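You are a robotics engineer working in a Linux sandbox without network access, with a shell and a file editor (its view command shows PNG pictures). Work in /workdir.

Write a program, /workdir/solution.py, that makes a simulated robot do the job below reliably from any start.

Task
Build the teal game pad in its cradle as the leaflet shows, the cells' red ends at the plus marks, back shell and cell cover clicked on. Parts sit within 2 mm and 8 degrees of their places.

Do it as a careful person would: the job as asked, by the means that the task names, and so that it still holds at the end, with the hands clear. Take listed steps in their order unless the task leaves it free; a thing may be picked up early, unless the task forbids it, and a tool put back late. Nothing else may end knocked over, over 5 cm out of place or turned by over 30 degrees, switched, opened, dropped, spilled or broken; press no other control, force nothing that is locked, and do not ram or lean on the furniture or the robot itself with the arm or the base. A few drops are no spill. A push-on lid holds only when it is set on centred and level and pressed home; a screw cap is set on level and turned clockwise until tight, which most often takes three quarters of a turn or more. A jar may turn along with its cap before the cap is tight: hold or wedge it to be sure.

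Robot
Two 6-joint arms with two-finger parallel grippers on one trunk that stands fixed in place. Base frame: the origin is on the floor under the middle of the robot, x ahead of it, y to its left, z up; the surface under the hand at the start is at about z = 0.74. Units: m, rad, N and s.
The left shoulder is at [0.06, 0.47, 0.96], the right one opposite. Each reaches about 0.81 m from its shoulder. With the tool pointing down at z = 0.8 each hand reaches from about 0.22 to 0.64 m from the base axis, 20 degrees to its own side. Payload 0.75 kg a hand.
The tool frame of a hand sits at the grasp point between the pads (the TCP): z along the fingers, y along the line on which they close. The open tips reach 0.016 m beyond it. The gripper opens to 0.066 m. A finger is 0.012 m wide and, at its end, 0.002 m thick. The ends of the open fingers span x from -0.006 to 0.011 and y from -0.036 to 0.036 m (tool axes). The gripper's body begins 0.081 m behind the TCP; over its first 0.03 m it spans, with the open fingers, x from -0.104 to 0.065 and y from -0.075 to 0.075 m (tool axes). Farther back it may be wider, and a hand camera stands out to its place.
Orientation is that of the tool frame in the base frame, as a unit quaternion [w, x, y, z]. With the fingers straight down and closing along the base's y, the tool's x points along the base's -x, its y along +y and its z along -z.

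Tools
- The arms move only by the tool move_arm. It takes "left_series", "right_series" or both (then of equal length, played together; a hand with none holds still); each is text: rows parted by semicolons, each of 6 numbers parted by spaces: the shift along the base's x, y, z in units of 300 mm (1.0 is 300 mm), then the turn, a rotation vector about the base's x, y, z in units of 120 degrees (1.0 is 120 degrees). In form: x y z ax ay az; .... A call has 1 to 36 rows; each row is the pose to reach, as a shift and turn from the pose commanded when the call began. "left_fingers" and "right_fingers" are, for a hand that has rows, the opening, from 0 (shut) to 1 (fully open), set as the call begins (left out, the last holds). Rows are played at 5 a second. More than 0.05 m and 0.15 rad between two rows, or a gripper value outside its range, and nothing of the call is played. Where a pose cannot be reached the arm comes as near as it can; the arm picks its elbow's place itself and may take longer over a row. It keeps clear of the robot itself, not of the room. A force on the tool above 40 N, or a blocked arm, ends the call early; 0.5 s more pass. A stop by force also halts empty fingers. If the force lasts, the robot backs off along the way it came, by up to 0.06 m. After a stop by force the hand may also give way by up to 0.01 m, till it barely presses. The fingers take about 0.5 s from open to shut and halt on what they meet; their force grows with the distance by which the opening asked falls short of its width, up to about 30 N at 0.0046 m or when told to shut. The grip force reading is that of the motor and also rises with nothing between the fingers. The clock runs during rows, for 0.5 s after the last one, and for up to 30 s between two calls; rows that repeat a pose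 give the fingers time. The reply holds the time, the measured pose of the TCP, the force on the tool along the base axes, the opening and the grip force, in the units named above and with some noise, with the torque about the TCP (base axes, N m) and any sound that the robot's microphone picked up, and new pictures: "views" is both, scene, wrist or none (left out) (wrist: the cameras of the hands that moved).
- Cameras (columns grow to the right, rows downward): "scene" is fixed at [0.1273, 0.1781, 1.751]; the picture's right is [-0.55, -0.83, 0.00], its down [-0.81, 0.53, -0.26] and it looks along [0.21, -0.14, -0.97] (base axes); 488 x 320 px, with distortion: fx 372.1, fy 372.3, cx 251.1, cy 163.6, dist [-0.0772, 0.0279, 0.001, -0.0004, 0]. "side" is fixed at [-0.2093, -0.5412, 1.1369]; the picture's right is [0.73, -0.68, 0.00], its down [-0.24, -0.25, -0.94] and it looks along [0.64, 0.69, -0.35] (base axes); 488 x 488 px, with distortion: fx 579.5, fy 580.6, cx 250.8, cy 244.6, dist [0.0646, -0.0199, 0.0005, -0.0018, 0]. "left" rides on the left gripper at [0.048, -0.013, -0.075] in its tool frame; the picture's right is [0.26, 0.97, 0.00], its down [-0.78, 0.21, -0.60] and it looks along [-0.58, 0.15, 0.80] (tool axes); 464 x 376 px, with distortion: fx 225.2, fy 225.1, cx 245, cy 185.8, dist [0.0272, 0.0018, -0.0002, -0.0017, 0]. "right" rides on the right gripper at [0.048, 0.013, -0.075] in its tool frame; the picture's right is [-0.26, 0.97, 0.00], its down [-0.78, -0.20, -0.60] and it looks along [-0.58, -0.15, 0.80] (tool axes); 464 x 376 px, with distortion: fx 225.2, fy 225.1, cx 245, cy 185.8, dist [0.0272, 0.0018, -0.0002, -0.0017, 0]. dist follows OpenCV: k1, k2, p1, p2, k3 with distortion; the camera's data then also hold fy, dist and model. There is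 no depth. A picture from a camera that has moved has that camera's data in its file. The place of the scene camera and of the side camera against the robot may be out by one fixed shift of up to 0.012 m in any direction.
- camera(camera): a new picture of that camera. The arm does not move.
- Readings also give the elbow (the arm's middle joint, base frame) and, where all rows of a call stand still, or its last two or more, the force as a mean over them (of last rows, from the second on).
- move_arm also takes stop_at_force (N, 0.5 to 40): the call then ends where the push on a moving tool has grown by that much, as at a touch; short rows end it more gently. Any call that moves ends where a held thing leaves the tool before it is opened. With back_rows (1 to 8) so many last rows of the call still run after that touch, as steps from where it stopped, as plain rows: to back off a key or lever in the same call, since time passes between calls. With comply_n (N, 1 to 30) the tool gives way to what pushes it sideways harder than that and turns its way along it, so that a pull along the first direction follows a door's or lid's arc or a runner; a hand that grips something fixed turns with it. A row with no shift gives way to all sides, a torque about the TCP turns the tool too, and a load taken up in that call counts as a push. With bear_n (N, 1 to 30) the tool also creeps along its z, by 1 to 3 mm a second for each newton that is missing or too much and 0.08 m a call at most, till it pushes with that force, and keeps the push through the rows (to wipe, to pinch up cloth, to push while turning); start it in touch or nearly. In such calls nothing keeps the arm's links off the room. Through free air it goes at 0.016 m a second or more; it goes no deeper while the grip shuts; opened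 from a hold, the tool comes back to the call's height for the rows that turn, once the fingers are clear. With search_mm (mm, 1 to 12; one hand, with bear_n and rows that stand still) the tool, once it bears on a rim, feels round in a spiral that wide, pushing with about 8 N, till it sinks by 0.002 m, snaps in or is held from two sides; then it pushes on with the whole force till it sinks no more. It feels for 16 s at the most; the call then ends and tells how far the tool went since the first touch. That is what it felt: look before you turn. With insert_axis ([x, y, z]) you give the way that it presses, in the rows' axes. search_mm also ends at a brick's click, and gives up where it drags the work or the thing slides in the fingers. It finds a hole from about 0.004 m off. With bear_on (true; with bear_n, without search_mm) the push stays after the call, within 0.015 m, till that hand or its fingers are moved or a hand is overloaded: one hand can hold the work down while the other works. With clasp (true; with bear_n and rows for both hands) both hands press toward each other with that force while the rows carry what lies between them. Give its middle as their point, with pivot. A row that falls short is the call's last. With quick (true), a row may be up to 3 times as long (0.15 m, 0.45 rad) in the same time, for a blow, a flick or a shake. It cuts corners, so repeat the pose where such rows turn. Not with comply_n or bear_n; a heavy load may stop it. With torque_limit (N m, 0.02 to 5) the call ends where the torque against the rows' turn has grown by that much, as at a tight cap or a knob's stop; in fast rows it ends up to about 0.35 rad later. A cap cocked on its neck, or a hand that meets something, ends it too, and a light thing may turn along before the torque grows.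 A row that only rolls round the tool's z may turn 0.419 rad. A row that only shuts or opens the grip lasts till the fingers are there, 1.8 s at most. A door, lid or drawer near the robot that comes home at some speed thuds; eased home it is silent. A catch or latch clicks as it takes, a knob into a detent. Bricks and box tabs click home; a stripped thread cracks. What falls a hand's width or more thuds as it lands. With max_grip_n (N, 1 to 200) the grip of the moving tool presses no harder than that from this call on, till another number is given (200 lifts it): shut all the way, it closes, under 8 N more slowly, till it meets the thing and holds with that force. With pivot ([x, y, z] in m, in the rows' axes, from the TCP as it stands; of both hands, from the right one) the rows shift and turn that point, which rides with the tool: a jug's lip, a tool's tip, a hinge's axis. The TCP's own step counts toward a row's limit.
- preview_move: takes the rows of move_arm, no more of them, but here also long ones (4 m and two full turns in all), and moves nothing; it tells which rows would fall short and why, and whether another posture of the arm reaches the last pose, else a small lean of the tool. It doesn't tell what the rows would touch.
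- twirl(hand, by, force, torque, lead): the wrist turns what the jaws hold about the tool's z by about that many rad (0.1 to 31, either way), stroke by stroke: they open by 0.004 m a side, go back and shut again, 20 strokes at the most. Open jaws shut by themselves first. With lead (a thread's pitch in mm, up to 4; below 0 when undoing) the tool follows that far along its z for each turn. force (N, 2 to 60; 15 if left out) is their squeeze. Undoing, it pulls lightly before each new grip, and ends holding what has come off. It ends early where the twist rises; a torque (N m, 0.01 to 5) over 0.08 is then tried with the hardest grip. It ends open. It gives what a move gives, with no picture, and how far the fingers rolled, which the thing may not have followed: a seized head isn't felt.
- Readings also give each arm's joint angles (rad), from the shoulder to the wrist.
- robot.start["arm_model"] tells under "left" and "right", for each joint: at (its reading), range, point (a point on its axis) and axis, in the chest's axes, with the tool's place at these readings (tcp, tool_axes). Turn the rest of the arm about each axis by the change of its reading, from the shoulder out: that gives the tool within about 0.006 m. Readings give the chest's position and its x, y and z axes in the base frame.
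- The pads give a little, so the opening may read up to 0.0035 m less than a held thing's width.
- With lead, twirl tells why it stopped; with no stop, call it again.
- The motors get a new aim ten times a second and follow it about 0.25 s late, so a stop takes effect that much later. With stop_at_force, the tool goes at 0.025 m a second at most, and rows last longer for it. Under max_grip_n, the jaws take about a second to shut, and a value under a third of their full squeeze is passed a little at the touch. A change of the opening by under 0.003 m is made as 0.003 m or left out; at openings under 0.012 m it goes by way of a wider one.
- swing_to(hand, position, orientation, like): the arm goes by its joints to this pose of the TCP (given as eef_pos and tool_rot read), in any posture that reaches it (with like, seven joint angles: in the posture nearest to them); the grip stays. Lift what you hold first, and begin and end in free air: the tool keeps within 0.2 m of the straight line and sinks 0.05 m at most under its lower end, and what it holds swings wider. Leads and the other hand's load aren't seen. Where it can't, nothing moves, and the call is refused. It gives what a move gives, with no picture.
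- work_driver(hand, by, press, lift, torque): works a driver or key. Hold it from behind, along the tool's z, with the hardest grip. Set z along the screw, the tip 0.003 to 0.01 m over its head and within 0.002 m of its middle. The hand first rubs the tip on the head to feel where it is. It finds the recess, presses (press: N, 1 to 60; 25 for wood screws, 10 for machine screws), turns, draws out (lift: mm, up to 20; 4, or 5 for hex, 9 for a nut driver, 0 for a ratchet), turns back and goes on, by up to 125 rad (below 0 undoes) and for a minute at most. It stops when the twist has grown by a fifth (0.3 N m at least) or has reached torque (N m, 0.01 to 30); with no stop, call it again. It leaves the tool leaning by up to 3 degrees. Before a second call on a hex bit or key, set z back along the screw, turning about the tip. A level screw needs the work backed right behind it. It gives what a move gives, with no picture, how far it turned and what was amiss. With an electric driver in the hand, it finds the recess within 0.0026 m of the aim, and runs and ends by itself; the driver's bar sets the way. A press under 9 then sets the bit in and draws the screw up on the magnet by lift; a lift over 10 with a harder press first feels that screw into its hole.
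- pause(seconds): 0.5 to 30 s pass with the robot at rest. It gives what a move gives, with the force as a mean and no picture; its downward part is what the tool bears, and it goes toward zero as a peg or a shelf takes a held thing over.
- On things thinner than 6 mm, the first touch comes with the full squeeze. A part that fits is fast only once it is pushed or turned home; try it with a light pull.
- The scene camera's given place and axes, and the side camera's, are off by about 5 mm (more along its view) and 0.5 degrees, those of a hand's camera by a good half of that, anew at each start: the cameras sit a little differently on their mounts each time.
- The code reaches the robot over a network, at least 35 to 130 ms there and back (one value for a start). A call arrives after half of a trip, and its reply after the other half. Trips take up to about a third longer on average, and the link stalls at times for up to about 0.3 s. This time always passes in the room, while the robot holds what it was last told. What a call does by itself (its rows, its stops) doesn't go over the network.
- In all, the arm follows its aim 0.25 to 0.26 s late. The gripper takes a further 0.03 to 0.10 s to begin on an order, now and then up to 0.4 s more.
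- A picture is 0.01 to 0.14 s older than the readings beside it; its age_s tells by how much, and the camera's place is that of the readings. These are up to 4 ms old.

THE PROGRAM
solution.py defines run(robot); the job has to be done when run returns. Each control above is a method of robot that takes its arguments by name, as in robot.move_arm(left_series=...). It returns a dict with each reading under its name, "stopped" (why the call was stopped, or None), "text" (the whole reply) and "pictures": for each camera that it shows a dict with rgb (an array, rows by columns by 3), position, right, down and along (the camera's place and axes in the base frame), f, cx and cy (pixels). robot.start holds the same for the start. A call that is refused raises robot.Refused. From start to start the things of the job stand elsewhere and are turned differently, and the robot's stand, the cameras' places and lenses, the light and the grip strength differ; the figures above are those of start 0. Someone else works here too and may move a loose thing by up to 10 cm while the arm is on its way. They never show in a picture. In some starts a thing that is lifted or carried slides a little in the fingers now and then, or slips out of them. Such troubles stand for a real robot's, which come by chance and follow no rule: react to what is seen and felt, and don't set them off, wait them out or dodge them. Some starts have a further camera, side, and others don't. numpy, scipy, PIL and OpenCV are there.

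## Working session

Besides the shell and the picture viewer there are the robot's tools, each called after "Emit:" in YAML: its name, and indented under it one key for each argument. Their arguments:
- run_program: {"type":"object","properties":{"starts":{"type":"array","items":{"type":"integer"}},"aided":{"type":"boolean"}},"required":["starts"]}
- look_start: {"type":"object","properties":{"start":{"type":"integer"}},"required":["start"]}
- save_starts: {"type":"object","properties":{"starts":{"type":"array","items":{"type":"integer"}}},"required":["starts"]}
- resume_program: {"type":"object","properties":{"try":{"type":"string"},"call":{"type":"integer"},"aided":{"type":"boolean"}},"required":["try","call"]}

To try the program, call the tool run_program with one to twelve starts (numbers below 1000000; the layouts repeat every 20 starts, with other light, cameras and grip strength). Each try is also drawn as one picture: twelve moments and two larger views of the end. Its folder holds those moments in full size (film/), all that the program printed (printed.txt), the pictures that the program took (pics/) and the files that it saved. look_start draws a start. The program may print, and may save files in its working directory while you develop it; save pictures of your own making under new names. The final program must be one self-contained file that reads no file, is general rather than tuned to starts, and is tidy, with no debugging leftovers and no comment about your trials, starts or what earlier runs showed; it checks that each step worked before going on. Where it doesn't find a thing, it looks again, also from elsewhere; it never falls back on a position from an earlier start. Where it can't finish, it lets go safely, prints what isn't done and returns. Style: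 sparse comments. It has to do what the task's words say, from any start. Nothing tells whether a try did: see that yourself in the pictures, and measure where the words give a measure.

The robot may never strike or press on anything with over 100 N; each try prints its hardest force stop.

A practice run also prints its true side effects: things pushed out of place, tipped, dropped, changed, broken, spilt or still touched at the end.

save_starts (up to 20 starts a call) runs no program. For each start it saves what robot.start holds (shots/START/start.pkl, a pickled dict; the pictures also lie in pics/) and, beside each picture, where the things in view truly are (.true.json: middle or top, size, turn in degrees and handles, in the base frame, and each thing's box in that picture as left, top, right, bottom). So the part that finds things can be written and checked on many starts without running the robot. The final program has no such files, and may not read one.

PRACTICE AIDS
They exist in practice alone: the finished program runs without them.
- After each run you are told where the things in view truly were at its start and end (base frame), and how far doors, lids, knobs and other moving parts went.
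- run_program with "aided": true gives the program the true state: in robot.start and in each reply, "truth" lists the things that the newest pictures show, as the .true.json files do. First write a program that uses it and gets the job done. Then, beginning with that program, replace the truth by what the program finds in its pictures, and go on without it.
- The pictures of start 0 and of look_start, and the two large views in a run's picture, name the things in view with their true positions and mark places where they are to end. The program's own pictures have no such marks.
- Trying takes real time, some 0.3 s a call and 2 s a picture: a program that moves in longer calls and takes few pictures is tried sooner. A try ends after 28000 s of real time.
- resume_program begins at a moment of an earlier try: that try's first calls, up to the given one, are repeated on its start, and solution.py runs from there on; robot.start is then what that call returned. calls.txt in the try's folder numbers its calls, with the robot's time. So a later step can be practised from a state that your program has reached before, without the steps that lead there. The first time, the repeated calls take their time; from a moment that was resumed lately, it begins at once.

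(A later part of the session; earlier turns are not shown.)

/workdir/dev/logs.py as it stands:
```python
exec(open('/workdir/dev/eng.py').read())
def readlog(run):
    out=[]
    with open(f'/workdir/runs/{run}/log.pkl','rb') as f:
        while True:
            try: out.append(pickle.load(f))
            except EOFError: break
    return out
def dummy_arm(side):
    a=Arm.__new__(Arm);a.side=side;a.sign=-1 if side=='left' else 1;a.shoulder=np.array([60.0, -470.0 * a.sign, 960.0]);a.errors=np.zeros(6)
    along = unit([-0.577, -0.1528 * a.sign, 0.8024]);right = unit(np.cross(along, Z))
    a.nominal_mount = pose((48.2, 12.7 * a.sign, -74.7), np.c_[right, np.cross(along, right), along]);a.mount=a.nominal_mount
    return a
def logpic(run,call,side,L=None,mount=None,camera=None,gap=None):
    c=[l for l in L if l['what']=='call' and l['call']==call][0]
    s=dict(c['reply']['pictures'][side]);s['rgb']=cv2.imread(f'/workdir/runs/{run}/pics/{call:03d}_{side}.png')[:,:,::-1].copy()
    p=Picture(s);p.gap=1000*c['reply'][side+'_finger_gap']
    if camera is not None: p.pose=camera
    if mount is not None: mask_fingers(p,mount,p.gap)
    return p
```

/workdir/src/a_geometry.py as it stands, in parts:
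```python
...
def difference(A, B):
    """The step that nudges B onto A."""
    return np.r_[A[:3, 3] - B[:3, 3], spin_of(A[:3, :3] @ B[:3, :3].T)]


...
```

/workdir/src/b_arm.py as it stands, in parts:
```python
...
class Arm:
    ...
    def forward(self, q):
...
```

Emit:
run_program:
  starts: [0,1,2,3]

```text
start 0: the program ran to its end; ended at 93 s after 77 calls; force stops 0; side effects: none; picture: runs/011_start0/film.png
truly, at the start (base frame, m): orange round key middle [0.489, -0.009, 0.747], turned 137.0 degrees; purple round key middle [0.346, 0.012, 0.747], turned 150.0 degrees; white round key middle [0.447, -0.035, 0.747], turned -100.0 degrees; pink round key middle [0.491, -0.061, 0.747], turned -125.0 degrees; cross key middle [0.313, -0.258, 0.749], turned 76.0 degrees; menu key middle [0.338, 0.091, 0.747], turned -18.0 degrees; menu key middle [0.542, -0.053, 0.747], turned -11.0 degrees; shoulder key middle [0.393, -0.107, 0.747], turned 131.0 degrees; rumble motor middle [0.295, -0.094, 0.752], turned -158.0 degrees; shoulder key middle [0.339, 0.188, 0.747], turned -168.0 degrees; rumble motor middle [0.347, -0.036, 0.752], turned -134.0 degrees; square contact pad middle [0.469, 0.408, 0.756], turned -102.0 degrees; square contact pad middle [0.456, 0.343, 0.756], turned -102.0 degrees; narrow contact pad middle [0.446, 0.293, 0.756], turned -12.0 degrees; circuit board middle [0.55, 0.371, 0.759], turned -96.0 degrees; pad cell middle [0.341, 0.246, 0.747], turned -160.0 degrees
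truly, at the end (base frame, m): orange round key middle [0.489, -0.009, 0.747], turned 137.0 degrees; purple round key middle [0.346, 0.012, 0.747], turned 150.0 degrees; white round key middle [0.447, -0.035, 0.747], turned -100.0 degrees; pink round key middle [0.491, -0.061, 0.747], turned -125.0 degrees; cross key middle [0.313, -0.258, 0.749], turned 76.0 degrees; menu key middle [0.338, 0.091, 0.747], turned -18.0 degrees; menu key middle [0.542, -0.053, 0.747], turned -11.0 degrees; shoulder key middle [0.393, -0.107, 0.747], turned 131.0 degrees; rumble motor middle [0.295, -0.094, 0.752], turned -158.0 degrees; shoulder key middle [0.339, 0.188, 0.747], turned -168.0 degrees; rumble motor middle [0.347, -0.036, 0.752], turned -134.0 degrees; square contact pad middle [0.469, 0.408, 0.756], turned -102.0 degrees; square contact pad middle [0.456, 0.343, 0.756], turned -102.0 degrees; narrow contact pad middle [0.446, 0.293, 0.756], turned -12.0 degrees; circuit board middle [0.55, 0.371, 0.759], turned -96.0 degrees; pad cell middle [0.341, 0.246, 0.747], turned -160.0 degrees

start 1: the program ran to its end; ended at 63 s after 73 calls; force stops 0; side effects: none; picture: runs/011_start1/film.png
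truly, at the start (base frame, m): orange round key middle [0.294, -0.371, 0.747], turned -162.0 degrees; purple round key middle [0.531, -0.047, 0.747], turned 97.0 degrees; white round key middle [0.603, -0.196, 0.747], turned -167.0 degrees; pink round key middle [0.383, 0.046, 0.747], turned 24.0 degrees; cross key middle [0.626, -0.132, 0.749], turned -153.0 degrees; menu key middle [0.335, -0.106, 0.747], turned -89.0 degrees; menu key middle [0.287, -0.028, 0.747], turned 37.0 degrees; shoulder key middle [0.504, -0.145, 0.747], turned 115.0 degrees; rumble motor middle [0.45, -0.192, 0.752], turned 22.0 degrees; shoulder key middle [0.654, -0.064, 0.747], turned 115.0 degrees; rumble motor middle [0.295, -0.126, 0.752], turned -40.0 degrees; square contact pad middle [0.536, 0.261, 0.756], turned -101.0 degrees; square contact pad middle [0.523, 0.196, 0.756], turned -101.0 degrees; narrow contact pad middle [0.514, 0.145, 0.756], turned -11.0 degrees; circuit board middle [0.396, 0.3, 0.746], turned -144.0 degrees; pad cell middle [0.392, -0.099, 0.747], turned 14.0 degrees
truly, at the end (base frame, m): orange round key middle [0.294, -0.371, 0.747], turned -162.0 degrees; purple round key middle [0.531, -0.047, 0.747], turned 97.0 degrees; white round key middle [0.603, -0.196, 0.747], turned -167.0 degrees; pink round key middle [0.383, 0.046, 0.747], turned 24.0 degrees; cross key middle [0.626, -0.132, 0.749], turned -153.0 degrees; menu key middle [0.335, -0.106, 0.747], turned -89.0 degrees; menu key middle [0.287, -0.028, 0.747], turned 37.0 degrees; shoulder key middle [0.504, -0.145, 0.747], turned 115.0 degrees; rumble motor middle [0.45, -0.192, 0.752], turned 22.0 degrees; shoulder key middle [0.654, -0.064, 0.747], turned 115.0 degrees; rumble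 motor middle [0.295, -0.126, 0.752], turned -40.0 degrees; square contact pad middle [0.536, 0.261, 0.756], turned -101.0 degrees; square contact pad middle [0.523, 0.196, 0.756], turned -101.0 degrees; narrow contact pad middle [0.514, 0.145, 0.756], turned -11.0 degrees; circuit board middle [0.396, 0.3, 0.746], turned -144.0 degrees; pad cell middle [0.392, -0.099, 0.747], turned 14.0 degrees

start 2: the program ran to its end; ended at 327 s after 61 calls; force stops 0; side effects: none; picture: runs/011_start2/film.png
truly, at the start (base frame, m): orange round key middle [0.552, -0.323, 0.747], turned -136.0 degrees; purple round key middle [0.533, -0.073, 0.747], turned -88.0 degrees; white round key middle [0.326, -0.286, 0.747], turned -97.0 degrees; pink round key middle [0.293, 0.132, 0.747], turned -153.0 degrees; cross key middle [0.532, -0.216, 0.749], turned -148.0 degrees; menu key middle [0.299, -0.043, 0.747], turned -102.0 degrees; menu key middle [0.52, -0.29, 0.747], turned -23.0 degrees; shoulder key middle [0.449, -0.093, 0.747], turned 24.0 degrees; rumble motor middle [0.399, -0.16, 0.752], turned -1.0 degrees; shoulder key middle [0.372, 0.147, 0.747], turned -150.0 degrees; rumble motor middle [0.319, -0.084, 0.752], turned 21.0 degrees; square contact pad middle [0.468, 0.304, 0.756], turned -96.0 degrees; square contact pad middle [0.461, 0.238, 0.756], turned -96.0 degrees; narrow contact pad middle [0.456, 0.186, 0.756], turned -6.0 degrees; circuit board middle [0.595, 0.268, 0.751], turned -164.0 degrees; pad cell middle [0.382, 0.19, 0.747], turned -10.0 degrees
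truly, at the end (base frame, m): orange round key middle [0.552, -0.323, 0.747], turned -136.0 degrees; purple round key middle [0.533, -0.073, 0.747], turned -88.0 degrees; white round key middle [0.326, -0.286, 0.747], turned -97.0 degrees; pink round key middle [0.293, 0.132, 0.747], turned -153.0 degrees; cross key middle [0.532, -0.216, 0.749], turned -148.0 degrees; menu key middle [0.299, -0.043, 0.747], turned -102.0 degrees; menu key middle [0.52, -0.29, 0.747], turned -23.0 degrees; shoulder key middle [0.449, -0.093, 0.747], turned 24.0 degrees; rumble motor middle [0.399, -0.16, 0.752], turned -1.0 degrees; shoulder key middle [0.372, 0.147, 0.747], turned -150.0 degrees; rumble motor middle [0.319, -0.084, 0.752], turned 21.0 degrees; square contact pad middle [0.468, 0.304, 0.756], turned -96.0 degrees; square contact pad middle [0.461, 0.238, 0.756], turned -96.0 degrees; narrow contact pad middle [0.456, 0.186, 0.756], turned -6.0 degrees; circuit board middle [0.595, 0.268, 0.751], turned -164.0 degrees; pad cell middle [0.382, 0.19, 0.747], turned -10.0 degrees

start 3: the program ran to its end; ended at 214 s after 101 calls; force stops 0; side effects: none; picture: runs/011_start3/film.png
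truly, at the start (base frame, m): orange round key middle [0.307, -0.041, 0.747], turned 54.0 degrees; purple round key middle [0.563, -0.391, 0.747], turned -120.0 degrees; white round key middle [0.441, -0.432, 0.747], turned 93.0 degrees; pink round key middle [0.335, -0.422, 0.747], turned 143.0 degrees; cross key middle [0.634, -0.31, 0.749], turned 19.0 degrees; menu key middle [0.368, -0.15, 0.747], turned 139.0 degrees; menu key middle [0.497, -0.224, 0.747], turned 158.0 degrees; shoulder key middle [0.295, -0.31, 0.747], turned -25.0 degrees; rumble motor middle [0.468, -0.293, 0.752], turned -35.0 degrees; shoulder key middle [0.56, -0.22, 0.747], turned -50.0 degrees; rumble motor middle [0.402, -0.314, 0.752], turned -65.0 degrees; square contact pad middle [0.475, 0.206, 0.756], turned -77.0 degrees; square contact pad middle [0.49, 0.142, 0.756], turned -77.0 degrees; narrow contact pad middle [0.502, 0.092, 0.756], turned 13.0 degrees; circuit board middle [0.571, 0.25, 0.757], turned -113.0 degrees; pad cell middle [0.358, 0.039, 0.747], turned 22.0 degrees
truly, at the end (base frame, m): orange round key middle [0.307, -0.041, 0.747], turned 54.0 degrees; purple round key middle [0.563, -0.391, 0.747], turned -120.0 degrees; white round key middle [0.441, -0.432, 0.747], turned 93.0 degrees; pink round key middle [0.335, -0.422, 0.747], turned 143.0 degrees; cross key middle [0.634, -0.31, 0.749], turned 19.0 degrees; menu key middle [0.368, -0.15, 0.747], turned 139.0 degrees; menu key middle [0.497, -0.224, 0.747], turned 158.0 degrees; shoulder key middle [0.295, -0.31, 0.747], turned -25.0 degrees; rumble motor middle [0.468, -0.293, 0.752], turned -35.0 degrees; shoulder key middle [0.56, -0.22, 0.747], turned -50.0 degrees; rumble motor middle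 [0.402, -0.314, 0.752], turned -65.0 degrees; square contact pad middle [0.475, 0.206, 0.756], turned -77.0 degrees; square contact pad middle [0.49, 0.142, 0.756], turned -77.0 degrees; narrow contact pad middle [0.502, 0.092, 0.756], turned 13.0 degrees; circuit board middle [0.571, 0.25, 0.757], turned -113.0 degrees; pad cell middle [0.358, 0.039, 0.747], turned 22.0 degrees
```

```bash
cd /workdir && cat > dev/t23.py <<'E'
exec(open('/workdir/dev/logs.py').read())
a=dummy_arm('right')
for s in sys.argv[1:]:
  print('start',s)
  for l in readlog('011_start'+s):
    if l['what']=='x':
        print(l['tag'],l['clock'],np.round((l['q']-l['aim'])*1000,1),np.round(difference(a.forward(l['q']),a.forward(l['aim']))[:3],1),l['force'])
E
python3 dev/t23.py 0 1 | sed 's/  */ /g'
```

```text
start 0
arrive 4.7 [-0.7 4. 1.3 -1.8 2.3 -0.4] [-0.4 -1.4 -2.5] [0.5 0.5 1.1]
stay1 5.6 [-0.5 4.5 2. -1.6 2.1 -0.2] [-0.6 -1.4 -2.9] [-0.5 0.6 1.6]
stay1 6.4 [-0.4 6.4 3. -1.1 1.5 -0.4] [-1. -1.6 -4.2] [-1.9 -1.8 1.2]
stay1 7.2 [-0.3 6.9 2.5 -1. 1.9 -0.4] [-1. -1.5 -4.3] [-1.8 -2.1 0.5]
stay1 8.0 [-0.2 6.9 2.8 -1. 1.8 -0.4] [-1.1 -1.5 -4.4] [-1.4 -2.2 0.7]
stay1 8.8 [-0.2 7.3 2.8 -0.9 1.6 -0.4] [-1.1 -1.5 -4.6] [-1.5 -1.9 1.9]
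stay1 9.6 [-0.2 7.6 2.7 -0.8 1.7 -0.5] [-1.1 -1.5 -4.7] [-1.7 -1.7 0.2]
stay1 10.4 [ 0.5 8.2 2.1 -0.9 2.2 -0. ] [-1.3 -1.2 -4.8] [-1.4 -1.5 1.5]
stay1 11.2 [ 0.5 8.4 2. -0.9 2.2 -0. ] [-1.3 -1.2 -4.9] [-0.7 -1. 1.1]
stay1 12.0 [ 0.6 8.4 2.4 -0.8 2.2 -0.1] [-1.5 -1.2 -5. ] [-1. -1.7 -0.1]
stay1 12.8 [ 0.6 8.7 2.3 -0.8 2.2 -0.1] [-1.5 -1.3 -5.2] [-1.3 -1.5 1.1]
stay10 15.4 [ 0.8 8.8 2.9 -0.4 2.3 0.1] [-1.7 -1.3 -5.4] [-1.1 -1.5 1.2]
stay10 18.0 [ 1.1 9.5 2.7 -0.3 2.5 0.3] [-1.9 -1.2 -5.7] [-1. -1.3 0.2]
stay10 20.6 [ 1.2 10.7 2.4 -0.3 2.2 0.1] [-1.9 -1.1 -6.2] [-1.3 -1.8 0.5]
stay10 23.2 [ 1.3 11.7 1.8 -0.1 2.4 0. ] [-1.9 -1. -6.6] [-1.7 -0.5 1. ]
pause 25.8 [ 1. 12.3 1.4 -0. 3. -0.3] [-1.9 -1.2 -6.8] [-0.4 -1.2 0.3]
pause 28.5 [ 1.2 12.7 1.8 0. 2.7 -0.2] [-2. -1.2 -7.1] [-1. -0.7 0.5]
pause 31.2 [ 1.1 13.2 1.6 0.1 2.9 -0.2] [-2. -1.2 -7.3] [-0.1 -1.1 0.2]
pause 33.9 [ 0.8 14. 1.7 0.3 2.6 -0.7] [-2. -1.3 -7.7] [-0.9 -1.3 0.8]
pause 36.6 [ 1. 14.2 2.1 0.3 2.4 -0.6] [-2.1 -1.4 -8. ] [-0.5 -0.3 1.4]
arrive 39.9 [-1.3 -1.4 12.4 0.4 -6.2 -3.3] [-1.3 -2.1 -2.9] [0.7 1. 1.4]
stay1 40.7 [-1.1 -1.5 13.5 0.4 -6.4 -3.3] [-1.5 -2.2 -3.1] [0.5 0.6 1.7]
stay1 41.5 [-1. -1.1 13.8 0.5 -6.5 -3.3] [-1.7 -2.3 -3.4] [0.4 0.5 2.1]
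stay1 42.3 [-1.2 -0.2 12.9 0.4 -6.3 -3.8] [-1.5 -2.3 -3.6] [ 0.1 -0.1 2.1]
stay1 43.1 [-1.1 0.5 13.2 0.4 -6.4 -3.8] [-1.6 -2.3 -4. ] [-0.5 -1.1 2. ]
stay1 43.9 [-0.8 0.3 13.9 0.5 -6.6 -3.7] [-1.8 -2.3 -4.2] [-0.5 -1.9 2.1]
stay1 44.7 [-0.8 0.7 13.9 0.6 -6.7 -3.7] [-1.9 -2.3 -4.4] [-1.5 -1.4 2.5]
stay1 45.5 [-0.7 0.9 14.3 0.7 -6.9 -3.7] [-2. -2.3 -4.6] [-0.6 -0.7 2.1]
stay1 46.3 [-0.6 1. 14.6 0.7 -6.9 -3.7] [-2.1 -2.3 -4.7] [-1.3 -0.5 1.4]
stay1 47.1 [-0.5 1.7 14.3 0.7 -7.1 -3.6] [-2.1 -2.2 -5. ] [-1.4 -1.5 1.4]
stay1 47.9 [-0.3 1.9 14.8 0.8 -7.5 -3.5] [-2.2 -2.3 -5.2] [-0.2 -0.1 0.9]
stay10 50.5 [ 0. 2.4 15.7 1.1 -7.6 -3.5] [-2.6 -2.3 -5.8] [-0.8 -1.5 1.6]
stay10 53.1 [ 0.3 3. 16.5 1.1 -8.2 -3.3] [-2.8 -2.3 -6.3] [-0.7 -1.6 0.9]
stay10 55.7 [ 0.1 3.5 17.1 1.4 -8.8 -3.2] [-2.9 -2.5 -6.7] [-0.5 -1. 1.7]
stay10 58.3 [ 0.3 4.2 17. 1.5 -8.7 -3.1] [-3. -2.4 -7.1] [-1.1 -1.3 0.3]
pause 60.9 [ 0.4 5.5 16.1 1.5 -8.5 -3.3] [-3. -2.3 -7.5] [-1.1 -1.5 0.2]
pause 63.6 [ 0.5 5.9 16.4 1.6 -8.7 -3.2] [-3.1 -2.3 -7.8] [-0.6 -2.2 0.7]
pause 66.2 [ 0.6 6.1 17.7 1.7 -9.3 -3. ] [-3.3 -2.5 -8.2] [-1. -0.6 -0.2]
pause 68.9 [ 0.5 6.6 17.5 1.9 -9.2 -3.1] [-3.4 -2.5 -8.4] [-1. -1. 0.2]
pause 71.7 [ 0.7 7. 17.9 1.9 -9.5 -3. ] [-3.5 -2.5 -8.8] [-0.1 -1.3 0.3]
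arrive 74.9 [-0.7 2.9 7.2 -1. -4.3 3.1] [-0.8 -1.5 -3.5] [-1.1 -0.2 1. ]
pause 76.5 [-0.4 3.5 7.6 -0.7 -4. 3.2] [-1. -1.5 -4. ] [-0.6 -0.2 2.1]
pause 78.2 [-0.6 4.4 7.9 -0.7 -4.2 2.9] [-1.1 -1.7 -4.5] [-0.7 -0.6 1.6]
pause 79.9 [-0.3 4.8 8.3 -0.6 -4.1 2.9] [-1.3 -1.7 -4.9] [-0.9 -1.1 1. ]
pause 81.6 [ 0.5 5.4 9.2 -0.5 -4.6 3.6] [-1.8 -1.5 -5.4] [-1.1 -0.7 1.2]
pause 83.2 [ 0.6 5.9 9.3 -0.3 -4.5 3.7] [-1.9 -1.6 -5.7] [0.1 0. 1.9]
pause 84.9 [ 0.6 6.2 9.6 -0.1 -4. 3.3] [-2.1 -1.7 -6. ] [-1. -0.8 -0.4]
pause 86.6 [ 0.7 6.7 9.8 -0. -4. 3.3] [-2.2 -1.7 -6.3] [-1.4 -1.1 0.9]
pause 88.3 [ 0.8 7. 10. 0.1 -3.9 3.3] [-2.4 -1.8 -6.5] [-1.2 -1.2 0.5]
stay1 89.2 [ 0.4 7.6 9.4 0.1 -3.5 2.7] [-2.2 -1.9 -6.6] [-0.8 -1.2 1. ]
stay1 90.0 [ 0.5 7.7 9.9 0.2 -3.8 2.8] [-2.3 -1.9 -6.8] [-1.4 -0.3 1.5]
stay1 90.8 [ 0.5 8. 9.8 0.2 -3.8 2.8] [-2.3 -1.9 -6.9] [-1.8 -1.5 0.8]
stay1 91.6 [ 0.5 8.2 9.7 0.3 -3.7 2.7] [-2.3 -1.9 -7. ] [-1. -1.2 0.7]
stay1 92.4 [ 0.6 8.2 10.1 0.3 -3.8 2.8] [-2.4 -1.9 -7.1] [-0.6 -1.2 1.3]
stay1 93.2 [ 0.7 8.3 9.9 0.2 -3.6 2.8] [-2.4 -1.9 -7.1] [-1.5 -1.3 -0.5]
start 1
arrive 4.7 [-2.5 -2.5 8. -1.2 0.3 -1.7] [-0.5 -2.7 -1. ] [1.3 0.1 2.1]
ramp 5.5 [-1.8 2.3 8.1 -1.7 -1.3 -1.2] [-0.8 -2.6 -3.5] [-0.2 -1.1 1.7]
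ramp 6.4 [-2. 1.3 11.4 -1.5 -6.2 -0.5] [-0.8 -2.5 -3.9] [-0.1 -1.7 1.6]
ramp 7.2 [-3.4 2.7 9.4 -1.3 -4.5 -2.1] [-0.2 -3. -4. ] [-0.3 -1.4 1.6]
ramp 8.1 [-2.1 3.8 8.9 -2. -3.3 -2.6] [-0.7 -2.8 -4.5] [-0.9 -0.7 1.3]
ramp 8.9 [-3.2 4.5 7.2 -2.9 -4. -4. ] [ 0.2 -2.8 -4.3] [ 0.3 -0.9 2.3]
ramp 9.7 [-3.1 7.9 5.1 -1. -1.4 2.2] [-0.2 -2.7 -5.5] [-3.3 -3.1 0.1]
ramp 10.5 [-3.4 8. 5. -1.3 -1.3 2. ] [-0.1 -2.9 -5.6] [-1.3 -1.4 0.9]
ramp 11.3 [-3.3 5.7 5.2 -2.2 -0.8 0.1] [ 0. -2.9 -4.4] [0.3 0.1 1.7]
ramp 12.2 [-3.2 7.7 3.5 -0.7 0.7 -0.7] [-0.1 -2.7 -4.9] [-2.1 -1.4 0.3]
ramp 13.0 [-2.4 6.2 2.7 -1.9 1.8 -1.2] [-0.2 -2.4 -4. ] [-0.9 -1.2 1. ]
ramp 13.8 [-2.4 6.7 2.5 -2.6 -0.2 -0.7] [ 0.2 -2.2 -4.1] [ 1.1 -0.2 2.2]
ramp 14.7 [-3.2 5.4 1.9 -3.5 0.6 -1.7] [ 0.8 -2.5 -3.3] [0.6 0.7 1.9]
ramp 15.5 [-3.9 5.2 1.7 -2.4 -1.1 -2.3] [ 1.2 -2.3 -3.1] [ 0.4 -0.5 1.5]
ramp 16.3 [-4.5 5.7 1.1 -3.4 -1.1 -3.2] [ 1.6 -2.6 -3.2] [1. 0.8 2.6]
ramp 17.1 [-3.2 4.3 3.8 -4.5 -5.4 -3.1] [ 1.4 -2.1 -3.2] [1.2 1. 1.7]
ramp 18.0 [-3. 3.4 8.2 -5.3 -8.9 -2.4] [ 1. -2.6 -4. ] [1.1 1. 2.6]
ramp 18.8 [-4.2 5.9 7.6 3.5 -7.8 -3.4] [ 0. -2.1 -5.2] [-1.7 -2.5 0.8]
ramp 19.6 [-5.1 5.6 7.1 2.4 -7. -2.9] [ 0.5 -2.6 -4.9] [-1.1 -0.9 1.6]
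ramp 20.5 [-5.9 4.4 6.4 1.5 -6.1 -1.9] [ 1.1 -2.9 -4. ] [ 0.7 -0.4 1.8]
ramp 21.3 [-4.2 8.1 5.5 0.9 -1.9 -0.7] [-0.2 -3.1 -5.7] [-2.8 -3.1 1.3]
ramp 22.1 [-2.8 7.6 5.4 -0.1 -1.5 0.5] [-0.5 -2.7 -5.4] [-2.8 -2.6 1.1]
ramp 23.0 [-3. 6.5 4.1 -1.1 -0.2 0. ] [-0.1 -2.7 -4.4] [-0.9 -3. 0. ]
ramp 23.8 [-2.2 7.3 1.4 -2. 1.5 1. ] [-0. -2.2 -4.1] [-1. -1.3 1.1]
ramp 24.6 [-3.2 6.7 0.7 -1.4 2.4 -0.1] [ 0.3 -2.4 -3.6] [-0.5 -0.5 1.6]
ramp 25.5 [-2.7 6.6 0.8 -2.5 3.6 -0.3] [ 0.1 -2.5 -3.6] [-2.4 -0.7 1.3]
ramp 26.3 [-1.4 5.7 0.3 -3.2 -0.1 -0.4] [ 0.4 -1.4 -3. ] [0.3 1. 1.6]
ramp 27.1 [-2.1 5. 2.3 -4.5 -1.5 -1.4] [ 0.7 -2. -3.1] [-0.6 1.2 1.7]
ramp 27.9 [-1. 3.5 4.7 -5.4 -3.6 -0.3] [ 0.3 -1.9 -3. ] [1.2 1.9 2. ]
ramp 28.8 [-1.3 4.7 5.2 3.1 -4.7 -0.1] [-0.9 -1. -3.8] [-1.3 -1.3 1. ]
ramp 29.6 [-2.1 6.2 3.8 4. -3.3 -0.4] [-0.7 -1.2 -4.2] [-1.5 -1.3 1.9]
ramp 30.4 [-2.9 4.9 3. 3. -2.1 -1.2] [-0.1 -1.5 -3.3] [-0.3 -0.6 1.6]
ramp 31.3 [-2.9 6.9 3.2 1.8 -1.9 -0.1] [-0.2 -1.9 -4.4] [-2.4 -3.2 0.4]
ramp 32.1 [-3.1 9.1 0.6 1. 3.7 -0.9] [-0.4 -2.5 -4.8] [-1.4 -1.7 0.8]
ramp 32.9 [-1.7 7.5 0.5 -0.2 3.6 -0.2] [-0.6 -2. -3.9] [1.2 0.1 1. ]
ramp 33.8 [-2.6 6.2 -0.3 -1.2 3.3 -1.1] [ 0.2 -2.1 -3.1] [1.4 0.4 1.8]
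ramp 34.6 [-2.9 5. 0.7 0.1 2.1 -1.3] [ 0.2 -1.9 -2.7] [0.2 0. 1.4]
ramp 35.4 [-3.8 3.7 4.7 -0.5 -1.2 -2.6] [ 0.3 -2.7 -3.1] [0.9 0.7 1.7]
ramp 36.2 [-3.5 2.9 4.2 -1.4 -1.6 -3.6] [ 0.5 -2.4 -2.6] [1.1 1.5 2.8]
ramp 37.1 [-3.8 4. 1.7 -2.5 -1.9 -4.4] [ 1.3 -2.1 -2.5] [0.6 1.6 1.9]
ramp 37.9 [-3. 5.6 1.2 -3.8 -5. -4.3] [ 1.5 -1.6 -3.1] [1.5 1.1 1.4]
back 38.7 [-2.7 5.9 1.7 -3.7 -5.1 -4.2] [ 1.3 -1.6 -3.4] [1.2 0.4 2.3]
back 39.6 [-1.1 9.1 4.1 -1.4 -7. -2.5] [-0.2 -1.4 -5.7] [0.9 1.4 1.2]
back 40.4 [ 0.5 12.2 6.7 0.5 -5.8 0.1] [-2.1 -1.7 -8. ] [-0.7 -1.9 0.4]
back 41.2 [-0.8 14.9 9.6 2.3 0.7 -0.8] [ -3.6 -3.9 -10.1] [-3.8 -3.9 0.1]
back 42.1 [-0.2 18.1 10. 4.3 2.1 -0.5] [ -4.6 -4. -11.8] [ 0.1 0.2 -0.3]
back 42.9 [ 1.4 21. 11.4 4.8 -1.4 1.7] [ -5.3 -3.4 -13.7] [-3.8 -3.9 -0.3]
back 43.7 [-0.1 24.1 8.9 6.9 2.2 1.3] [ -5.2 -3.9 -14.6] [-3.2 -4.2 -0.4]
back 44.5 [-0.7 26. 8.5 8.8 4.3 0.7] [ -5.6 -4.2 -15.5] [-3.6 -2.7 -1.3]
back 45.4 [ 1.4 30.1 4.6 1.5 5.6 3.2] [ -5. -4. -16.5] [-0.9 -1.8 -0.1]
back 46.2 [-0.3 32. 8.2 4.2 1.9 1.9] [ -5.2 -4.7 -18.5] [-2.1 -2.3 -1.6]
back 47.0 [ 0.7 34.9 8.3 1.1 1.2 2.9] [ -5.3 -4.8 -20. ] [-1.6 -1.8 -1.2]
back 47.9 [ 1.2 37.7 3.6 3.1 5.6 4.8] [ -5.5 -4.1 -20.2] [-2.9 -2.4 -2.4]
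back 48.7 [ 1. 40.5 4.3 3.4 2.6 7.1] [ -5.4 -4.1 -21.8] [ 2.2 3.4 -1.7]
back 49.5 [ 0. 43.2 6.4 5.3 0. 6.1] [ -5.6 -4.5 -23.8] [ 0.4 0.9 -2.5]
back 50.4 [ 0.3 46.4 5.9 6.6 0.8 0. ] [ -6.1 -4.4 -25.3] [-1.5 -0.4 -2.7]
back 51.2 [-1.1 48.9 4.2 8.3 5.6 -2.3] [ -6.3 -5.2 -26.2] [-0.6 -0.9 -2.8]
back 52.0 [-0.3 50.5 7.2 5.6 3. -0.1] [ -6.5 -5.6 -27.8] [ 0.6 0.1 -2.9]
back 52.8 [-0.2 52. 7.7 8. 1.8 1.5] [ -6.9 -5.2 -28.8] [ 0.1 -0.4 -3.1]
back 53.7 [ 1.1 52. 7. 5.8 0.4 3.3] [ -6.7 -4.5 -28.6] [ 1. 1. -2.9]
back 54.5 [ 1.6 52.2 7.6 7.7 2.4 5.5] [ -7.4 -4.5 -28.9] [ 0.1 -0.3 -3.4]
back 55.3 [ 0.7 50.8 8.5 6.1 1.2 -1.3] [ -6.8 -4.8 -28.5] [ 1.5 1.5 -3.7]
back 56.1 [ 0.6 51. 11.5 6.3 -1.4 0.4] [ -7. -5.1 -29.5] [-0.1 -0.3 -3.9]
back 57.0 [-0.1 49.6 12.7 5.8 -2.6 1.9] [ -6.6 -5.3 -29.1] [-0.8 0.8 -3.7]
back 57.8 [ 0.1 51. 9.8 7.3 0.6 1.7] [ -6.7 -4.8 -29.1] [-0.5 0. -3.6]
back 58.6 [-0.8 48.2 10.5 6.9 -0. 3.3] [ -6.1 -4.9 -27.9] [ 1.4 2.5 -2.7]
back 59.5 [-1.8 49.9 11.5 8.6 0.1 2.5] [ -6.3 -5.4 -29.1] [-0.6 -0.6 -3.4]
back 60.3 [-1.4 50.6 9.1 9. 1. -3.1] [ -6.1 -4.7 -28.8] [-0.5 0.9 -3.4]
back 61.1 [-0.8 47. 11.8 8.6 -1.8 -1.2] [ -6.1 -4.4 -27.8] [ 2.2 1.9 -2.1]
back 61.9 [ 0. 49.5 7.4 3.6 2.8 0.6] [ -5.5 -4.5 -27.8] [-1.1 -0.8 -3.9]
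back 62.8 [-0.4 50. 7.8 3.1 1.8 2.3] [ -5.2 -4.6 -28.2] [ 2.9 3.4 -2.5]
```

```bash
cd /workdir && cat > dev/t24.py <<'E'
exec(open('/workdir/dev/logs.py').read())
a=dummy_arm('right')
for s in '23':
  D={}
  for l in readlog('011_start'+s):
    if l['what']=='x': D.setdefault(l['tag'],[]).append(np.r_[difference(a.forward(l['q']),a.forward(l['aim']))*[1,1,1,57.3,57.3,57.3],(l['q']-l['aim'])*1000,l['force']])
  for k,v in D.items():
    v=np.array(v);print(k,'mean',v.mean(0)[:6],'sd',v.std(0));c=v-v.mean(0);print('  ac1',((c[1:]*c[:-1]).mean(0)/c.var(0))[:12])
    if k in('rep','swing'): print(v[:,:6].T.round(1))
E
python3 dev/t24.py | sed 's/  */ /g'
```

```text
rep mean [ 1.36 -2.06 -3.16 -0.45 0.18 -0. ] sd [0.46 0.27 0.65 0.09 0.11 0.12 0.9 2.03 3.11 1.95 2.75 2.28 0.8 0.88 0.73]
 ac1 [ 0.31 0.19 0.2 -0.03 -0.12 0.1 -0.07 -0.16 -0.17 0.12 -0.17 0.01]
[[ 1.7 1.6 0.3 1.1 1.9 1.3 1.5 1.2 1.5 1. 1.1 0.2 1.1 1.1 1.2 1.2 1.5 1.8 1.8 2.3 1.4 1.6 1.7 1.6]
 [-2. -2. -2.1 -2.1 -1.8 -1.9 -2.1 -2.1 -2.1 -1.2 -1.9 -2.4 -2.1 -2. -2.2 -2. -1.8 -2.3 -2.4 -2.3 -2.6 -2. -2. -2.2]
 [-2.4 -3.8 -4.5 -4. -3.1 -2.8 -3.6 -3.3 -2.9 -2.7 -3.5 -2.5 -2.6 -3.4 -2.6 -2. -2.8 -4.2 -2.9 -2.5 -2.5 -4. -3.3 -4. ]
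 [-0.4 -0.6 -0.4 -0.4 -0.6 -0.4 -0.5 -0.5 -0.4 -0.6 -0.3 -0.3 -0.3 -0.5 -0.5 -0.4 -0.5 -0.5 -0.4 -0.6 -0.5 -0.4 -0.4 -0.4]
 [ 0.2 0.3 0.3 0.2 0. 0.1 0.3 0.2 0.1 0.1 0.4 0.3 0.1 0.2 0.3 0. 0.1 0.3 0. 0.3 0. 0.2 0.2 0.2]
 [ 0.2 -0. -0.1 -0. 0.1 -0.1 -0.1 -0. -0.1 0.3 -0. -0.1 -0.1 -0.1 -0. -0. 0.3 0.2 -0.1 -0.1 -0.1 0. -0. -0.1]]
slow mean [ 1.23 -1.7 -3.06 -0.4 0.17 0.04] sd [0.36 0.37 0.63 0.08 0.11 0.11 0.99 1.61 2.03 1.93 1.56 2.15 1.03 1.06 0.57]
 ac1 [ 0.24 -0.11 0.3 0.06 0.32 0.09 -0.34 -0.17 -0.22 0.11 0.17 -0.03]
long mean [ 0.68 -2.03 -4.11 -0.54 0.28 0.04] sd [0.18 0.27 0.66 0.09 0.09 0.12 0.57 2.07 3.05 1.67 3.08 2.45 0.97 0.99 0.82]
 ac1 [ 0.15 0.31 -0.19 -0.11 0.34 -0.32 0.22 -0.03 -0.17 0.37 -0.28 -0.29]
swing mean [ 1.05 -2.56 -2.33 -0.39 0.23 0.03] sd [0.2 0.28 0.32 0.09 0.07 0.14 0.75 1.5 2.52 1.52 2.55 2.87 0.48 0.38 0.58]
 ac1 [ 0.24 0.04 -0.2 0.19 0.07 0.36 -0.33 0.05 0.22 0.22 0.15 0.26]
[[ 1.3 0.8 0.9 0.8 1. 0.6 0.8 1.3 1.3 1.2 1.1 1.3 1.1 1.3 1.1 1.1 1. 1.1 0.8 1.1]
 [-3. -3. -2.4 -2.3 -2.6 -2.8 -2.9 -2.8 -2.4 -2.6 -2.4 -3. -2.2 -2.5 -2. -2.6 -2.7 -2.4 -2.1 -2.6]
 [-2.2 -2. -2.4 -2.5 -2.8 -2.2 -2.6 -1.8 -2.1 -2.8 -1.9 -2.4 -2.3 -1.8 -2.4 -2.4 -2.1 -2.3 -3. -2.4]
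 [-0.4 -0.4 -0.4 -0.3 -0.2 -0.4 -0.3 -0.4 -0.4 -0.5 -0.5 -0.4 -0.2 -0.3 -0.6 -0.4 -0.4 -0.4 -0.4 -0.3]
 [ 0.3 0.2 0.2 0.2 0.3 0.2 0.1 0.1 0.2 0.2 0.2 0.3 0.2 0.2 0.2 0.2 0.4 0.2 0.3 0.2]
 [ 0.2 0.3 -0.1 -0.2 0.1 0.1 0.1 -0.1 0. -0.1 -0.1 -0.2 -0.1 0.1 0.1 0.2 0.1 0.1 -0.2 -0.1]]
saf mean [ 1.01 -2.84 -2.88 -0.51 0.12 0.12] sd [0.67 0.6 0.61 0.05 0.09 0.09 1.21 2.57 4.28 1.01 3. 2.21 0.91 0.68 0.62]
 ac1 [-0.37 0.02 -0.19 0.04 0.32 -0.51 -0.21 -0.02 0.1 0.42 0.31 -0.51]
quick mean [ 1.08 -2.55 -2.81 -0.4 0.27 0.06] sd [0.71 0.6 0.88 0.1 0.09 0.14 1.6 2.71 4.14 1.73 3. 2.8 0.71 0.89 0.44]
 ac1 [ 0.09 0.28 -0.16 -0.37 -0.2 0.15 0.18 -0.34 -0.09 -0.35 -0.19 0.2 ]
```

```bash
cd /workdir && for s in 20 26 29; do echo == $s; grep -v "held\|see\|shell " runs/010_start$s/trace.txt | sed 's/  */ /g' | awk '/base/{b=$0;next} /ERR/{split(b,x,"[][]");split(x[4],y," ");print $0, "| base", y[1],y[2],y[3],y[6];next} {print}' | cut -c1-130 | head -52; done
```

```text
== 20
[21] stopped None ['row 1 (row 1: the arm is stretched; short by 0.033 m and 0.0 rad)']
[31] calib [422.67 144.15 754.26] -90.5 [array([ 20.86, -4.51, 31.26, -24.41, -47.16, -31.61]), array([-2.58, -9.81, 5.35, 9.77, 1
[31] back 0.75 [535.25 111.03 741.5 ] -100.0
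[31] STEP pink key left 7.46 30.02
[34] miss [-0.81 1.17 0.73 0.09 -0.41 -0.19]
[35] gap 0.0 10.9 0.5
[36] PICK FAILED
[37] STEP orange key left 3.48 17.99
[40] miss [-0.66 1.27 -1. -0.01 -0.15 -0.07]
[41] gap 9.7 10.9 18.5
[43] ERR [-4.62 3.7 30.4 -0.26 -0.21 -0.56] [-0.4 0.1 1.7] | base -2.9 -4.44 -1.33 0.33
[44] ERR [ 2.51 -0.36 14.97 0.12 -0.58 0.25] [ 2.2 -1.7 2. ] | base -0.46 0.1 0.04 -0.01
[45] ERR [-0.78 1.24 8.81 0.26 -0.22 0.02] [-5.9 2.5 1.2] | base 0.17 0.1 -0.23 -0.04
[46] ERR [-0.98 1.29 8.28 0.46 -0.07 -0.19] [ 0.5 -0.3 1.2] | base 0. -0.15 -0.29 0.
[47] ERR [ 0.25 -0.09 7.94 -0.07 -0.25 0.03] [-6.2 4.2 3.7] | base -0.11 -0.01 0.37 -0.01
[48] ERR [ 1.25 0.8 7.74 0.31 -0.28 -0.01] [-7.9 5.1 13.6] | base 0.35 -0.16 -0.29 -0.
[48] PUSH orange key 0 [1.25 0.8 7.74]
[49] ERR [ 1.45 1.54 5.05 0.02 -0.32 -0.05] [-7. 5.3 15.1] | base 0.32 -0.3 0.08 -0.01
[49] PUSH more [1.45 1.54 5.05]
[51] ERR [-0.24 -1.07 8. -0.5 0.41 -0.1 ] [ 2.6 -1.3 -2.1] | base -0.29 0.38 -0.01 0.01
[52] ERR [ 0.01 -0.55 5.88 -0.16 -0.11 0.33] [ 7.3 -6.2 -1.8] | base 0.01 -0.12 -0.02 0.
[53] ERR [ 0.87 2.74 4.96 0.64 -0.31 -0.14] [-8.8 6.1 8.3] | base -0.05 -0.06 -0.04 0.01
[53] PUSH orange key 1 [0.87 2.74 4.96]
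[55] ERR [ 0.39 -0.41 7.23 -0.1 -0.18 -0.13] [-5.3 3.2 1.9] | base -0.02 -0.19 0.1 -0.01
[56] ERR [ 0.39 1.42 4.97 0.33 -0.06 -0.09] [-6.6 2.9 9.2] | base 0.13 0.18 -0.2 0.01
[56] PUSH orange key 2 [0.39 1.42 4.97]
[58] ERR [-0.28 -0.22 5.99 0.29 -0.08 -0.03] [ 5.4 -2.9 -0.3] | base 0.06 -0.05 0.03 -0.02
[59] ERR [ 0.79 1.11 4.75 0.49 -0.47 -0.12] [-3.4 3.4 9.4] | base -0.02 -0.2 -0.05 -0.
[59] PUSH orange key 3 [0.79 1.11 4.75]
[61] ERR [ 0.35 2.48 9.04 0.51 -0.4 -0.02] [-0.9 0.7 1.3] | base 0.08 -0.03 0.27 0.01
[62] ERR [-1.95 -1.76 6.75 -0.44 0.63 -0.09] [-2.5 1.4 1.5] | base -0.01 0.28 -0.05 -0.01
[63] ERR [-1.85 -0.41 6.26 -0.37 0.11 0.09] [ 3.9 -3. -1.3] | base -0.01 -0.09 -0.07 0.
[64] ERR [-8.37 7.14 4.25 0.67 -0.87 -0.06] [-13.4 9. 11.3] | base 0.52 0.36 -0.16 0.05
[64] SEARCH [-8.37 7.14 4.25] clock: 198.0
left_eef_pos: [0.4532, 0.1947, 0.7815]
left_tool_rot: [-0.168, -0.026, 0.985, -0.003]
left_force: [-13.4, 9.0, 11.3]
left_mean force: [0.49, 0.26, 5.97]
left_ft_torque: [0.03, 0.01, 0.04]
left_finger_gap: 0.0099
left_grasp_force: 18.1
left_joint angles: [0.534, 0.871, 0.0, 1.176, 0.187,
[66] DONE orange key 0.56 [-5.25 7. 4.2 0.63 -0.64 -0.06]
[66] STEP purple key left 0.6 4.77
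[71] miss [ 0.24 -0.45 -0.18 -0.03 0.11 0.4 ]
[72] gap 9.7 10.9 19.3
[75] ERR [ 0.07 -4.71 26.7 0.22 0.03 0.63] [ 0.7 -1.7 2.7] | base 5.74 1.21 0.72 -0.3
[76] ERR [-0.22 -1.53 14.71 0.07 0.19 -0. ] [-4.8 3. 1.9] | base -0.22 -0.31 0.09 -0.01
[77] ERR [-0.13 0.3 7.6 0.18 0.18 0. ] [-4.4 3.5 1. ] | base 0.05 -0.12 0.07 -0.
[78] ERR [ 1.17 1.59 5.01 0.44 -0.22 -0.06] [-0.5 1.3 13.5] | base 0.12 -0.02 0.03 0.01
[78] PUSH purple key 0 [1.17 1.59 5.01]
[79] ERR [ 2.69 3.48 4.84 0.95 -0.65 -0.03] [-2.3 1.6 16.1] | base -0.19 -0.14 0.14 -0.01
== 26
[21] stopped None ['row 1 (row 1: the arm is stretched; short by 0.004 m and 0.0 rad)']
[32] calib [377.96 -4.89 754.01] -89.67 [array([-15.57, -1.15, -15.53, 29.18, 28.15, 31.93]), array([-27.97, -1.66, 10.06, 78.86, 
[32] back 0.81 [497.36 -35.67 741.5 ] -80.0
[32] STEP pink key left 1.52 0.05
[33] stopped None ["row 12 (row 12: the arm would meet the robot's body; short by 0.036 m and 0.105 rad)"]
[34] stopped None ["row 5 (row 5: the arm would meet the robot's body; short by 0.005 m and 0.0 rad)"]
[35] stopped None ["row 1 (row 1: the arm would meet the robot's body; short by 0.011 m and 0.017 rad)"]
[35] miss [-10.27 -12.67 42.57 0.03 -0.68 3.61]
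[36] stopped None ["row 1 (row 1: the arm would meet the robot's body; short by 0.01 m and 0.017 rad)"]
[36] miss [ -9.7 -12.51 42.86 0.01 -0.64 3.64]
[37] stopped None ["row 1 (row 1: the arm would meet the robot's body; short by 0.01 m and 0.017 rad)"]
[38] gap 0.0 10.9 15.1
[39] PICK FAILED
[40] STEP orange key right 2.71 12.04
[46] miss [-0.68 -0.8 0.38 0.26 -0.17 0.08]
[47] gap 9.6 10.9 20.3
[50] ERR [ 0.69 -1.95 28. -0.2 0.13 -0.36] [0.9 0.6 1.6] | base 2.85 -0.24 0.18 -0.01
[51] ERR [ 0.47 -0.17 14.81 -0.24 -0.11 0.03] [-4. -8.5 1.4] | base 0.12 0.55 -0.33 0.06
[52] ERR [ 0.2 -0.12 3.71 -0.05 -0.04 0.18] [1.7 2.6 1.5] | base -0.42 -0.89 0.48 -0.12
[53] ERR [ 0.42 0.01 0.71 0.06 0.03 -0.02] [-4.6 -9.3 1.8] | base 0.16 0.03 -0.11 0.08
[53] PUSH orange key 0 [0.42 0.01 0.71]
[55] DONE orange key 0.71 [ 0.29 0.1 0.98 1.15 -0.67 -0.02]
[55] STEP purple key left 0.83 0.14
[59] miss [ 0.48 0.01 -1.52 -0.21 0.19 -0.07]
[60] miss [ 0.67 0.62 -1.84 -0.23 0.06 -0.14]
[62] gap 9.7 10.9 19.2
[64] ERR [-2.13 0.1 27.74 -0.18 0.16 -0.22] [ 1.3 -0.8 2.3] | base -0.03 -2.22 0.66 -0.08
[65] ERR [-1.44 -0.03 10.5 -0.05 0.34 0.27] [ 2. -2.7 0.7] | base 0.12 0.21 -0.31 0.03
[66] ERR [ 0.36 -0.59 9.16 -0.05 -0.06 -0. ] [ 0.8 -1.1 1.1] | base -0.2 -0.11 0.15 -0.02
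[67] ERR [-0.18 0.65 8.37 0.12 0.03 -0.3 ] [-4.6 6.4 2.9] | base 0.1 0.09 -0.05 -0.01
[68] ERR [ 0.01 0.83 8.37 -0.01 -0.03 0.05] [-1.4 2. 5.3] | base 0.01 -0.02 0.03 -0.02
[69] ERR [ 1.39 1.44 8.29 0.18 -0.42 0.11] [-3.9 5.5 12.3] | base 0.25 0.07 0.1 0.04
[69] PUSH purple key 0 [1.39 1.44 8.29]
[70] ERR [ 3.34 2.61 7.53 0.61 -0.95 0.09] [ 0.7 1.2 15.7] | base 0.26 0.11 -0.21 0.03
[70] PUSH more [3.34 2.61 7.53]
[72] ERR [ 0.98 -0.09 7.9 -0.12 -0.3 0.12] [ 2.8 -4.3 0.2] | base -0.48 -0.2 0.01 -0.05
[73] ERR [-1.06 -0.45 7.74 -0.2 0.18 0.03] [-2.5 3.4 0.9] | base 0. -0.07 0.05 0.08
[74] ERR [ 1.13 1.67 8.27 0.36 -0.18 0.09] [-1.7 4. 1.3] | base -0.08 0.06 0.06 -0.06
[75] ERR [ 2.04 1.22 6.39 0.39 -0.49 -0.14] [-3.3 6.2 10.9] | base 0.27 -0.09 0.07 0.02
[75] PUSH purple key 1 [2.04 1.22 6.39]
[77] ERR [-0.74 0.14 6.55 -0.11 0.05 0.2 ] [ 4.7 -5.8 -2.3] | base -0.49 0.06 -0.08 -0.05
[78] ERR [ 1.06 1. 9.56 0.15 -0.01 -0.47] [ 3.6 -4.7 -1.5] | base 0.33 -0.23 0.07 0.01
[79] ERR [ 0.44 -0.69 6.9 -0.08 -0.16 0.2 ] [ 4.2 -5.2 -2.8] | base -0.22 0.26 0.21 0.02
[80] ERR [ 3.21 2.79 6.34 0.36 -0.61 0.21] [-5.5 7.8 7.3] | base 0.24 0.08 -0.27 0.01
[80] PUSH purple key 2 [3.21 2.79 6.34]
[82] ERR [-0.65 0.16 7.58 -0.22 -0.06 -0.03] [ 0.3 -0.5 -1.7] | base -0.02 -0.18 0.11 -0.05
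[83] ERR [ 1.87 1.68 9.59 0.3 -0.39 -0.08] [ 1.7 -3. -1.1] | base -0.24 -0.19 -0. 0.04
[84] ERR [-1.77 -3.36 6.64 -0.53 0.5 -0. ] [-2. 2.6 0.3] | base 0.35 0.19 0.17 0.06
[85] ERR [-0.26 -2.72 0.68 -0.35 0.47 -0.13] [-14.1 16.5 10.2] | base 1.1 0.04 -0.45 0.04
[85] PUSH purple key 3 [-0.26 -2.72 0.68]
[87] DONE purple key 0.6 [-0.14 0.01 0.53 -0.95 0.59 -0.13]
[87] STEP white key right 1.55 12.56
== 29
[21] stopped None ['row 1 (row 1: the arm is stretched; short by 0.017 m and 0.0 rad)']
[32] calib [428.16 95.72 754.32] -89.05 [array([-21.44, -2.26, 1.35, 40.51, 1.8 , -32.57]), array([ 12.51, 5.34, 8.57, -15.05, -57
[32] back 0.71 [575.58 53.12 741.5 ] -85.0
[32] STEP pink key left 5.33 24.01
[33] PICK FAILED
[34] STEP orange key left 0.55 6.04
[38] miss [ 0.2 0.01 -1.61 0.06 0.17 -0.26]
[39] miss [ 0.18 0.94 -1.83 -0.22 0.14 -0.34]
[41] gap 9.5 10.9 18.0
[43] ERR [-2.19 0.1 28.21 0.16 0.02 0.18] [ 0.2 -1.4 2.2] | base 0.1 0.67 -0.02 -0.01
[44] ERR [ 1.89 0.68 12.81 -0.17 0.13 0.09] [-4.3 4.1 1.3] | base -0.03 0.12 -0.08 0.04
[45] ERR [-0.51 0.12 7.18 0.04 -0.06 -0.46] [ 0.7 -0.4 1.7] | base -0.14 0.1 -0.2 0.04
[46] ERR [ 0.91 1.73 1.11 0.3 -0.34 -0.2 ] [-1.5 2.4 7.3] | base 0.84 -0.9 -0.04 -0.07
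[46] PUSH orange key 0 [0.91 1.73 1.11]
[48] DONE orange key 0.67 [-0.06 0.17 0.86 0.5 -0.29 -0.2 ]
[48] STEP purple key left 1.14 12.07
[51] miss [-0.44 0.21 0.74 -0.09 -0.1 -0.02]
[52] gap 9.5 10.9 19.8
[54] ERR [-1.89 0.48 26.07 0.11 -0.17 0.24] [ 1.7 -2.1 2.2] | base -0.23 -0.37 -0.04 -0.01
[55] ERR [ 1.4 0.6 14.85 0.12 -0. -0.15] [-3.5 2.4 1.8] | base -0.11 -0.05 -0.04 -0.01
[56] ERR [-0.22 -1.35 6.88 0.04 -0.02 0.15] [-0.1 -0.7 1.8] | base -0.12 0.07 -0.14 0.01
[57] ERR [-0.2 -1.12 6.25 -0.21 0.12 0.18] [-2.1 2.6 0.5] | base 0.21 0.09 0.43 0.01
[58] ERR [ 0.13 0.1 6.92 -0.17 0.13 -0.18] [-0.9 0.4 -1.2] | base -0.15 -0.3 -0.38 -0.03
[59] ERR [-0.02 -0.1 0.15 -0.11 -0.03 -0.34] [-0.4 0.9 5.3] | base -0.16 0.44 0.14 0.09
[59] PUSH purple key 0 [-0.02 -0.1 0.15]
[61] DONE purple key 0.63 [-0.15 -0.57 -0.2 -0.02 0.67 -0.34]
[61] STEP white key left 0.59 5.89
[64] miss [-0.52 0.07 -0.43 0.07 0.21 -0.21]
[65] gap 9.5 10.9 19.0
[67] ERR [-3.07 -1.99 25.96 -0.18 -0.39 -0.35] [ 1.3 -1.8 2.3] | base 0.92 -0.75 -0.32 0.08
[68] ERR [ 0.28 -0.08 12.62 -0.3 -0.06 0.29] [-3.7 4. 1.2] | base -0.03 0.01 -0.15 -0.06
[69] ERR [-0.06 0.29 8.18 -0.02 -0.11 -0.04] [ 1.4 -1.1 2.2] | base 0.03 0.34 0.29 0.02
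[70] ERR [-0. 0.03 0.92 0.28 -0.07 0.08] [-1.8 1.2 9.4] | base -0.25 0.01 -0.15 -0.12
[70] PUSH white key 0 [-0. 0.03 0.92]
[72] DONE white key 0.82 [-0.15 -0.02 1.52 0.08 -0.13 0.07]
[72] STEP menu key right 10.53 36.33
[76] miss [-0.54 1.19 0.91 -0.53 0.1 -0.06]
[77] gap 0.0 7.35 0.1
[78] PICK FAILED
[79] STEP menu key right 5.7 24.33
[82] miss [-1.19 1.22 0.99 -0.5 -0.11 0.73]
[83] gap 0.0 7.35 4.9
[84] PICK FAILED
[85] STEP cross key right 4.07 18.29
[88] miss [ 0.14 -0.82 -0.28 0.08 0.45 -0.24]
[89] gap 24.5 25.6 19.1
[91] ERR [ 5.41 -4.13 27.55 -0.14 0.58 0.12] [1.7 1.5 1.1] | base 2.95 4.28 0.66 0.1
[92] ERR [ 0.14 -0.28 15.34 -0.22 -0.09 0.06] [-5.3 -9.8 1.5] | base -0. 0.3 0.53 -0.04
[93] ERR [ 1.27 -0.94 5.3 -0.27 -0.2 0.06] [-5.8 -8.6 1. ] | base -0.48 -0.51 -0.3 0.06
[94] ERR [-4.09 3.08 18.36 0.64 0.44 -0.17] [-0.4 -0.3 -0.3] | base 0.25 0.11 -0.05 -0.04
[95] ERR [ 1.65 -0.09 8.59 -0.01 -0.19 -0.11] [ 6. 10.4 -1.8] | base -0.32 0.05 -0.18 0.03
[96] ERR [-0.22 0.17 -0.27 0.16 -0. -0.05] [-5.2 -6.8 4.7] | base 0.28 0.34 0.05 0.04
```

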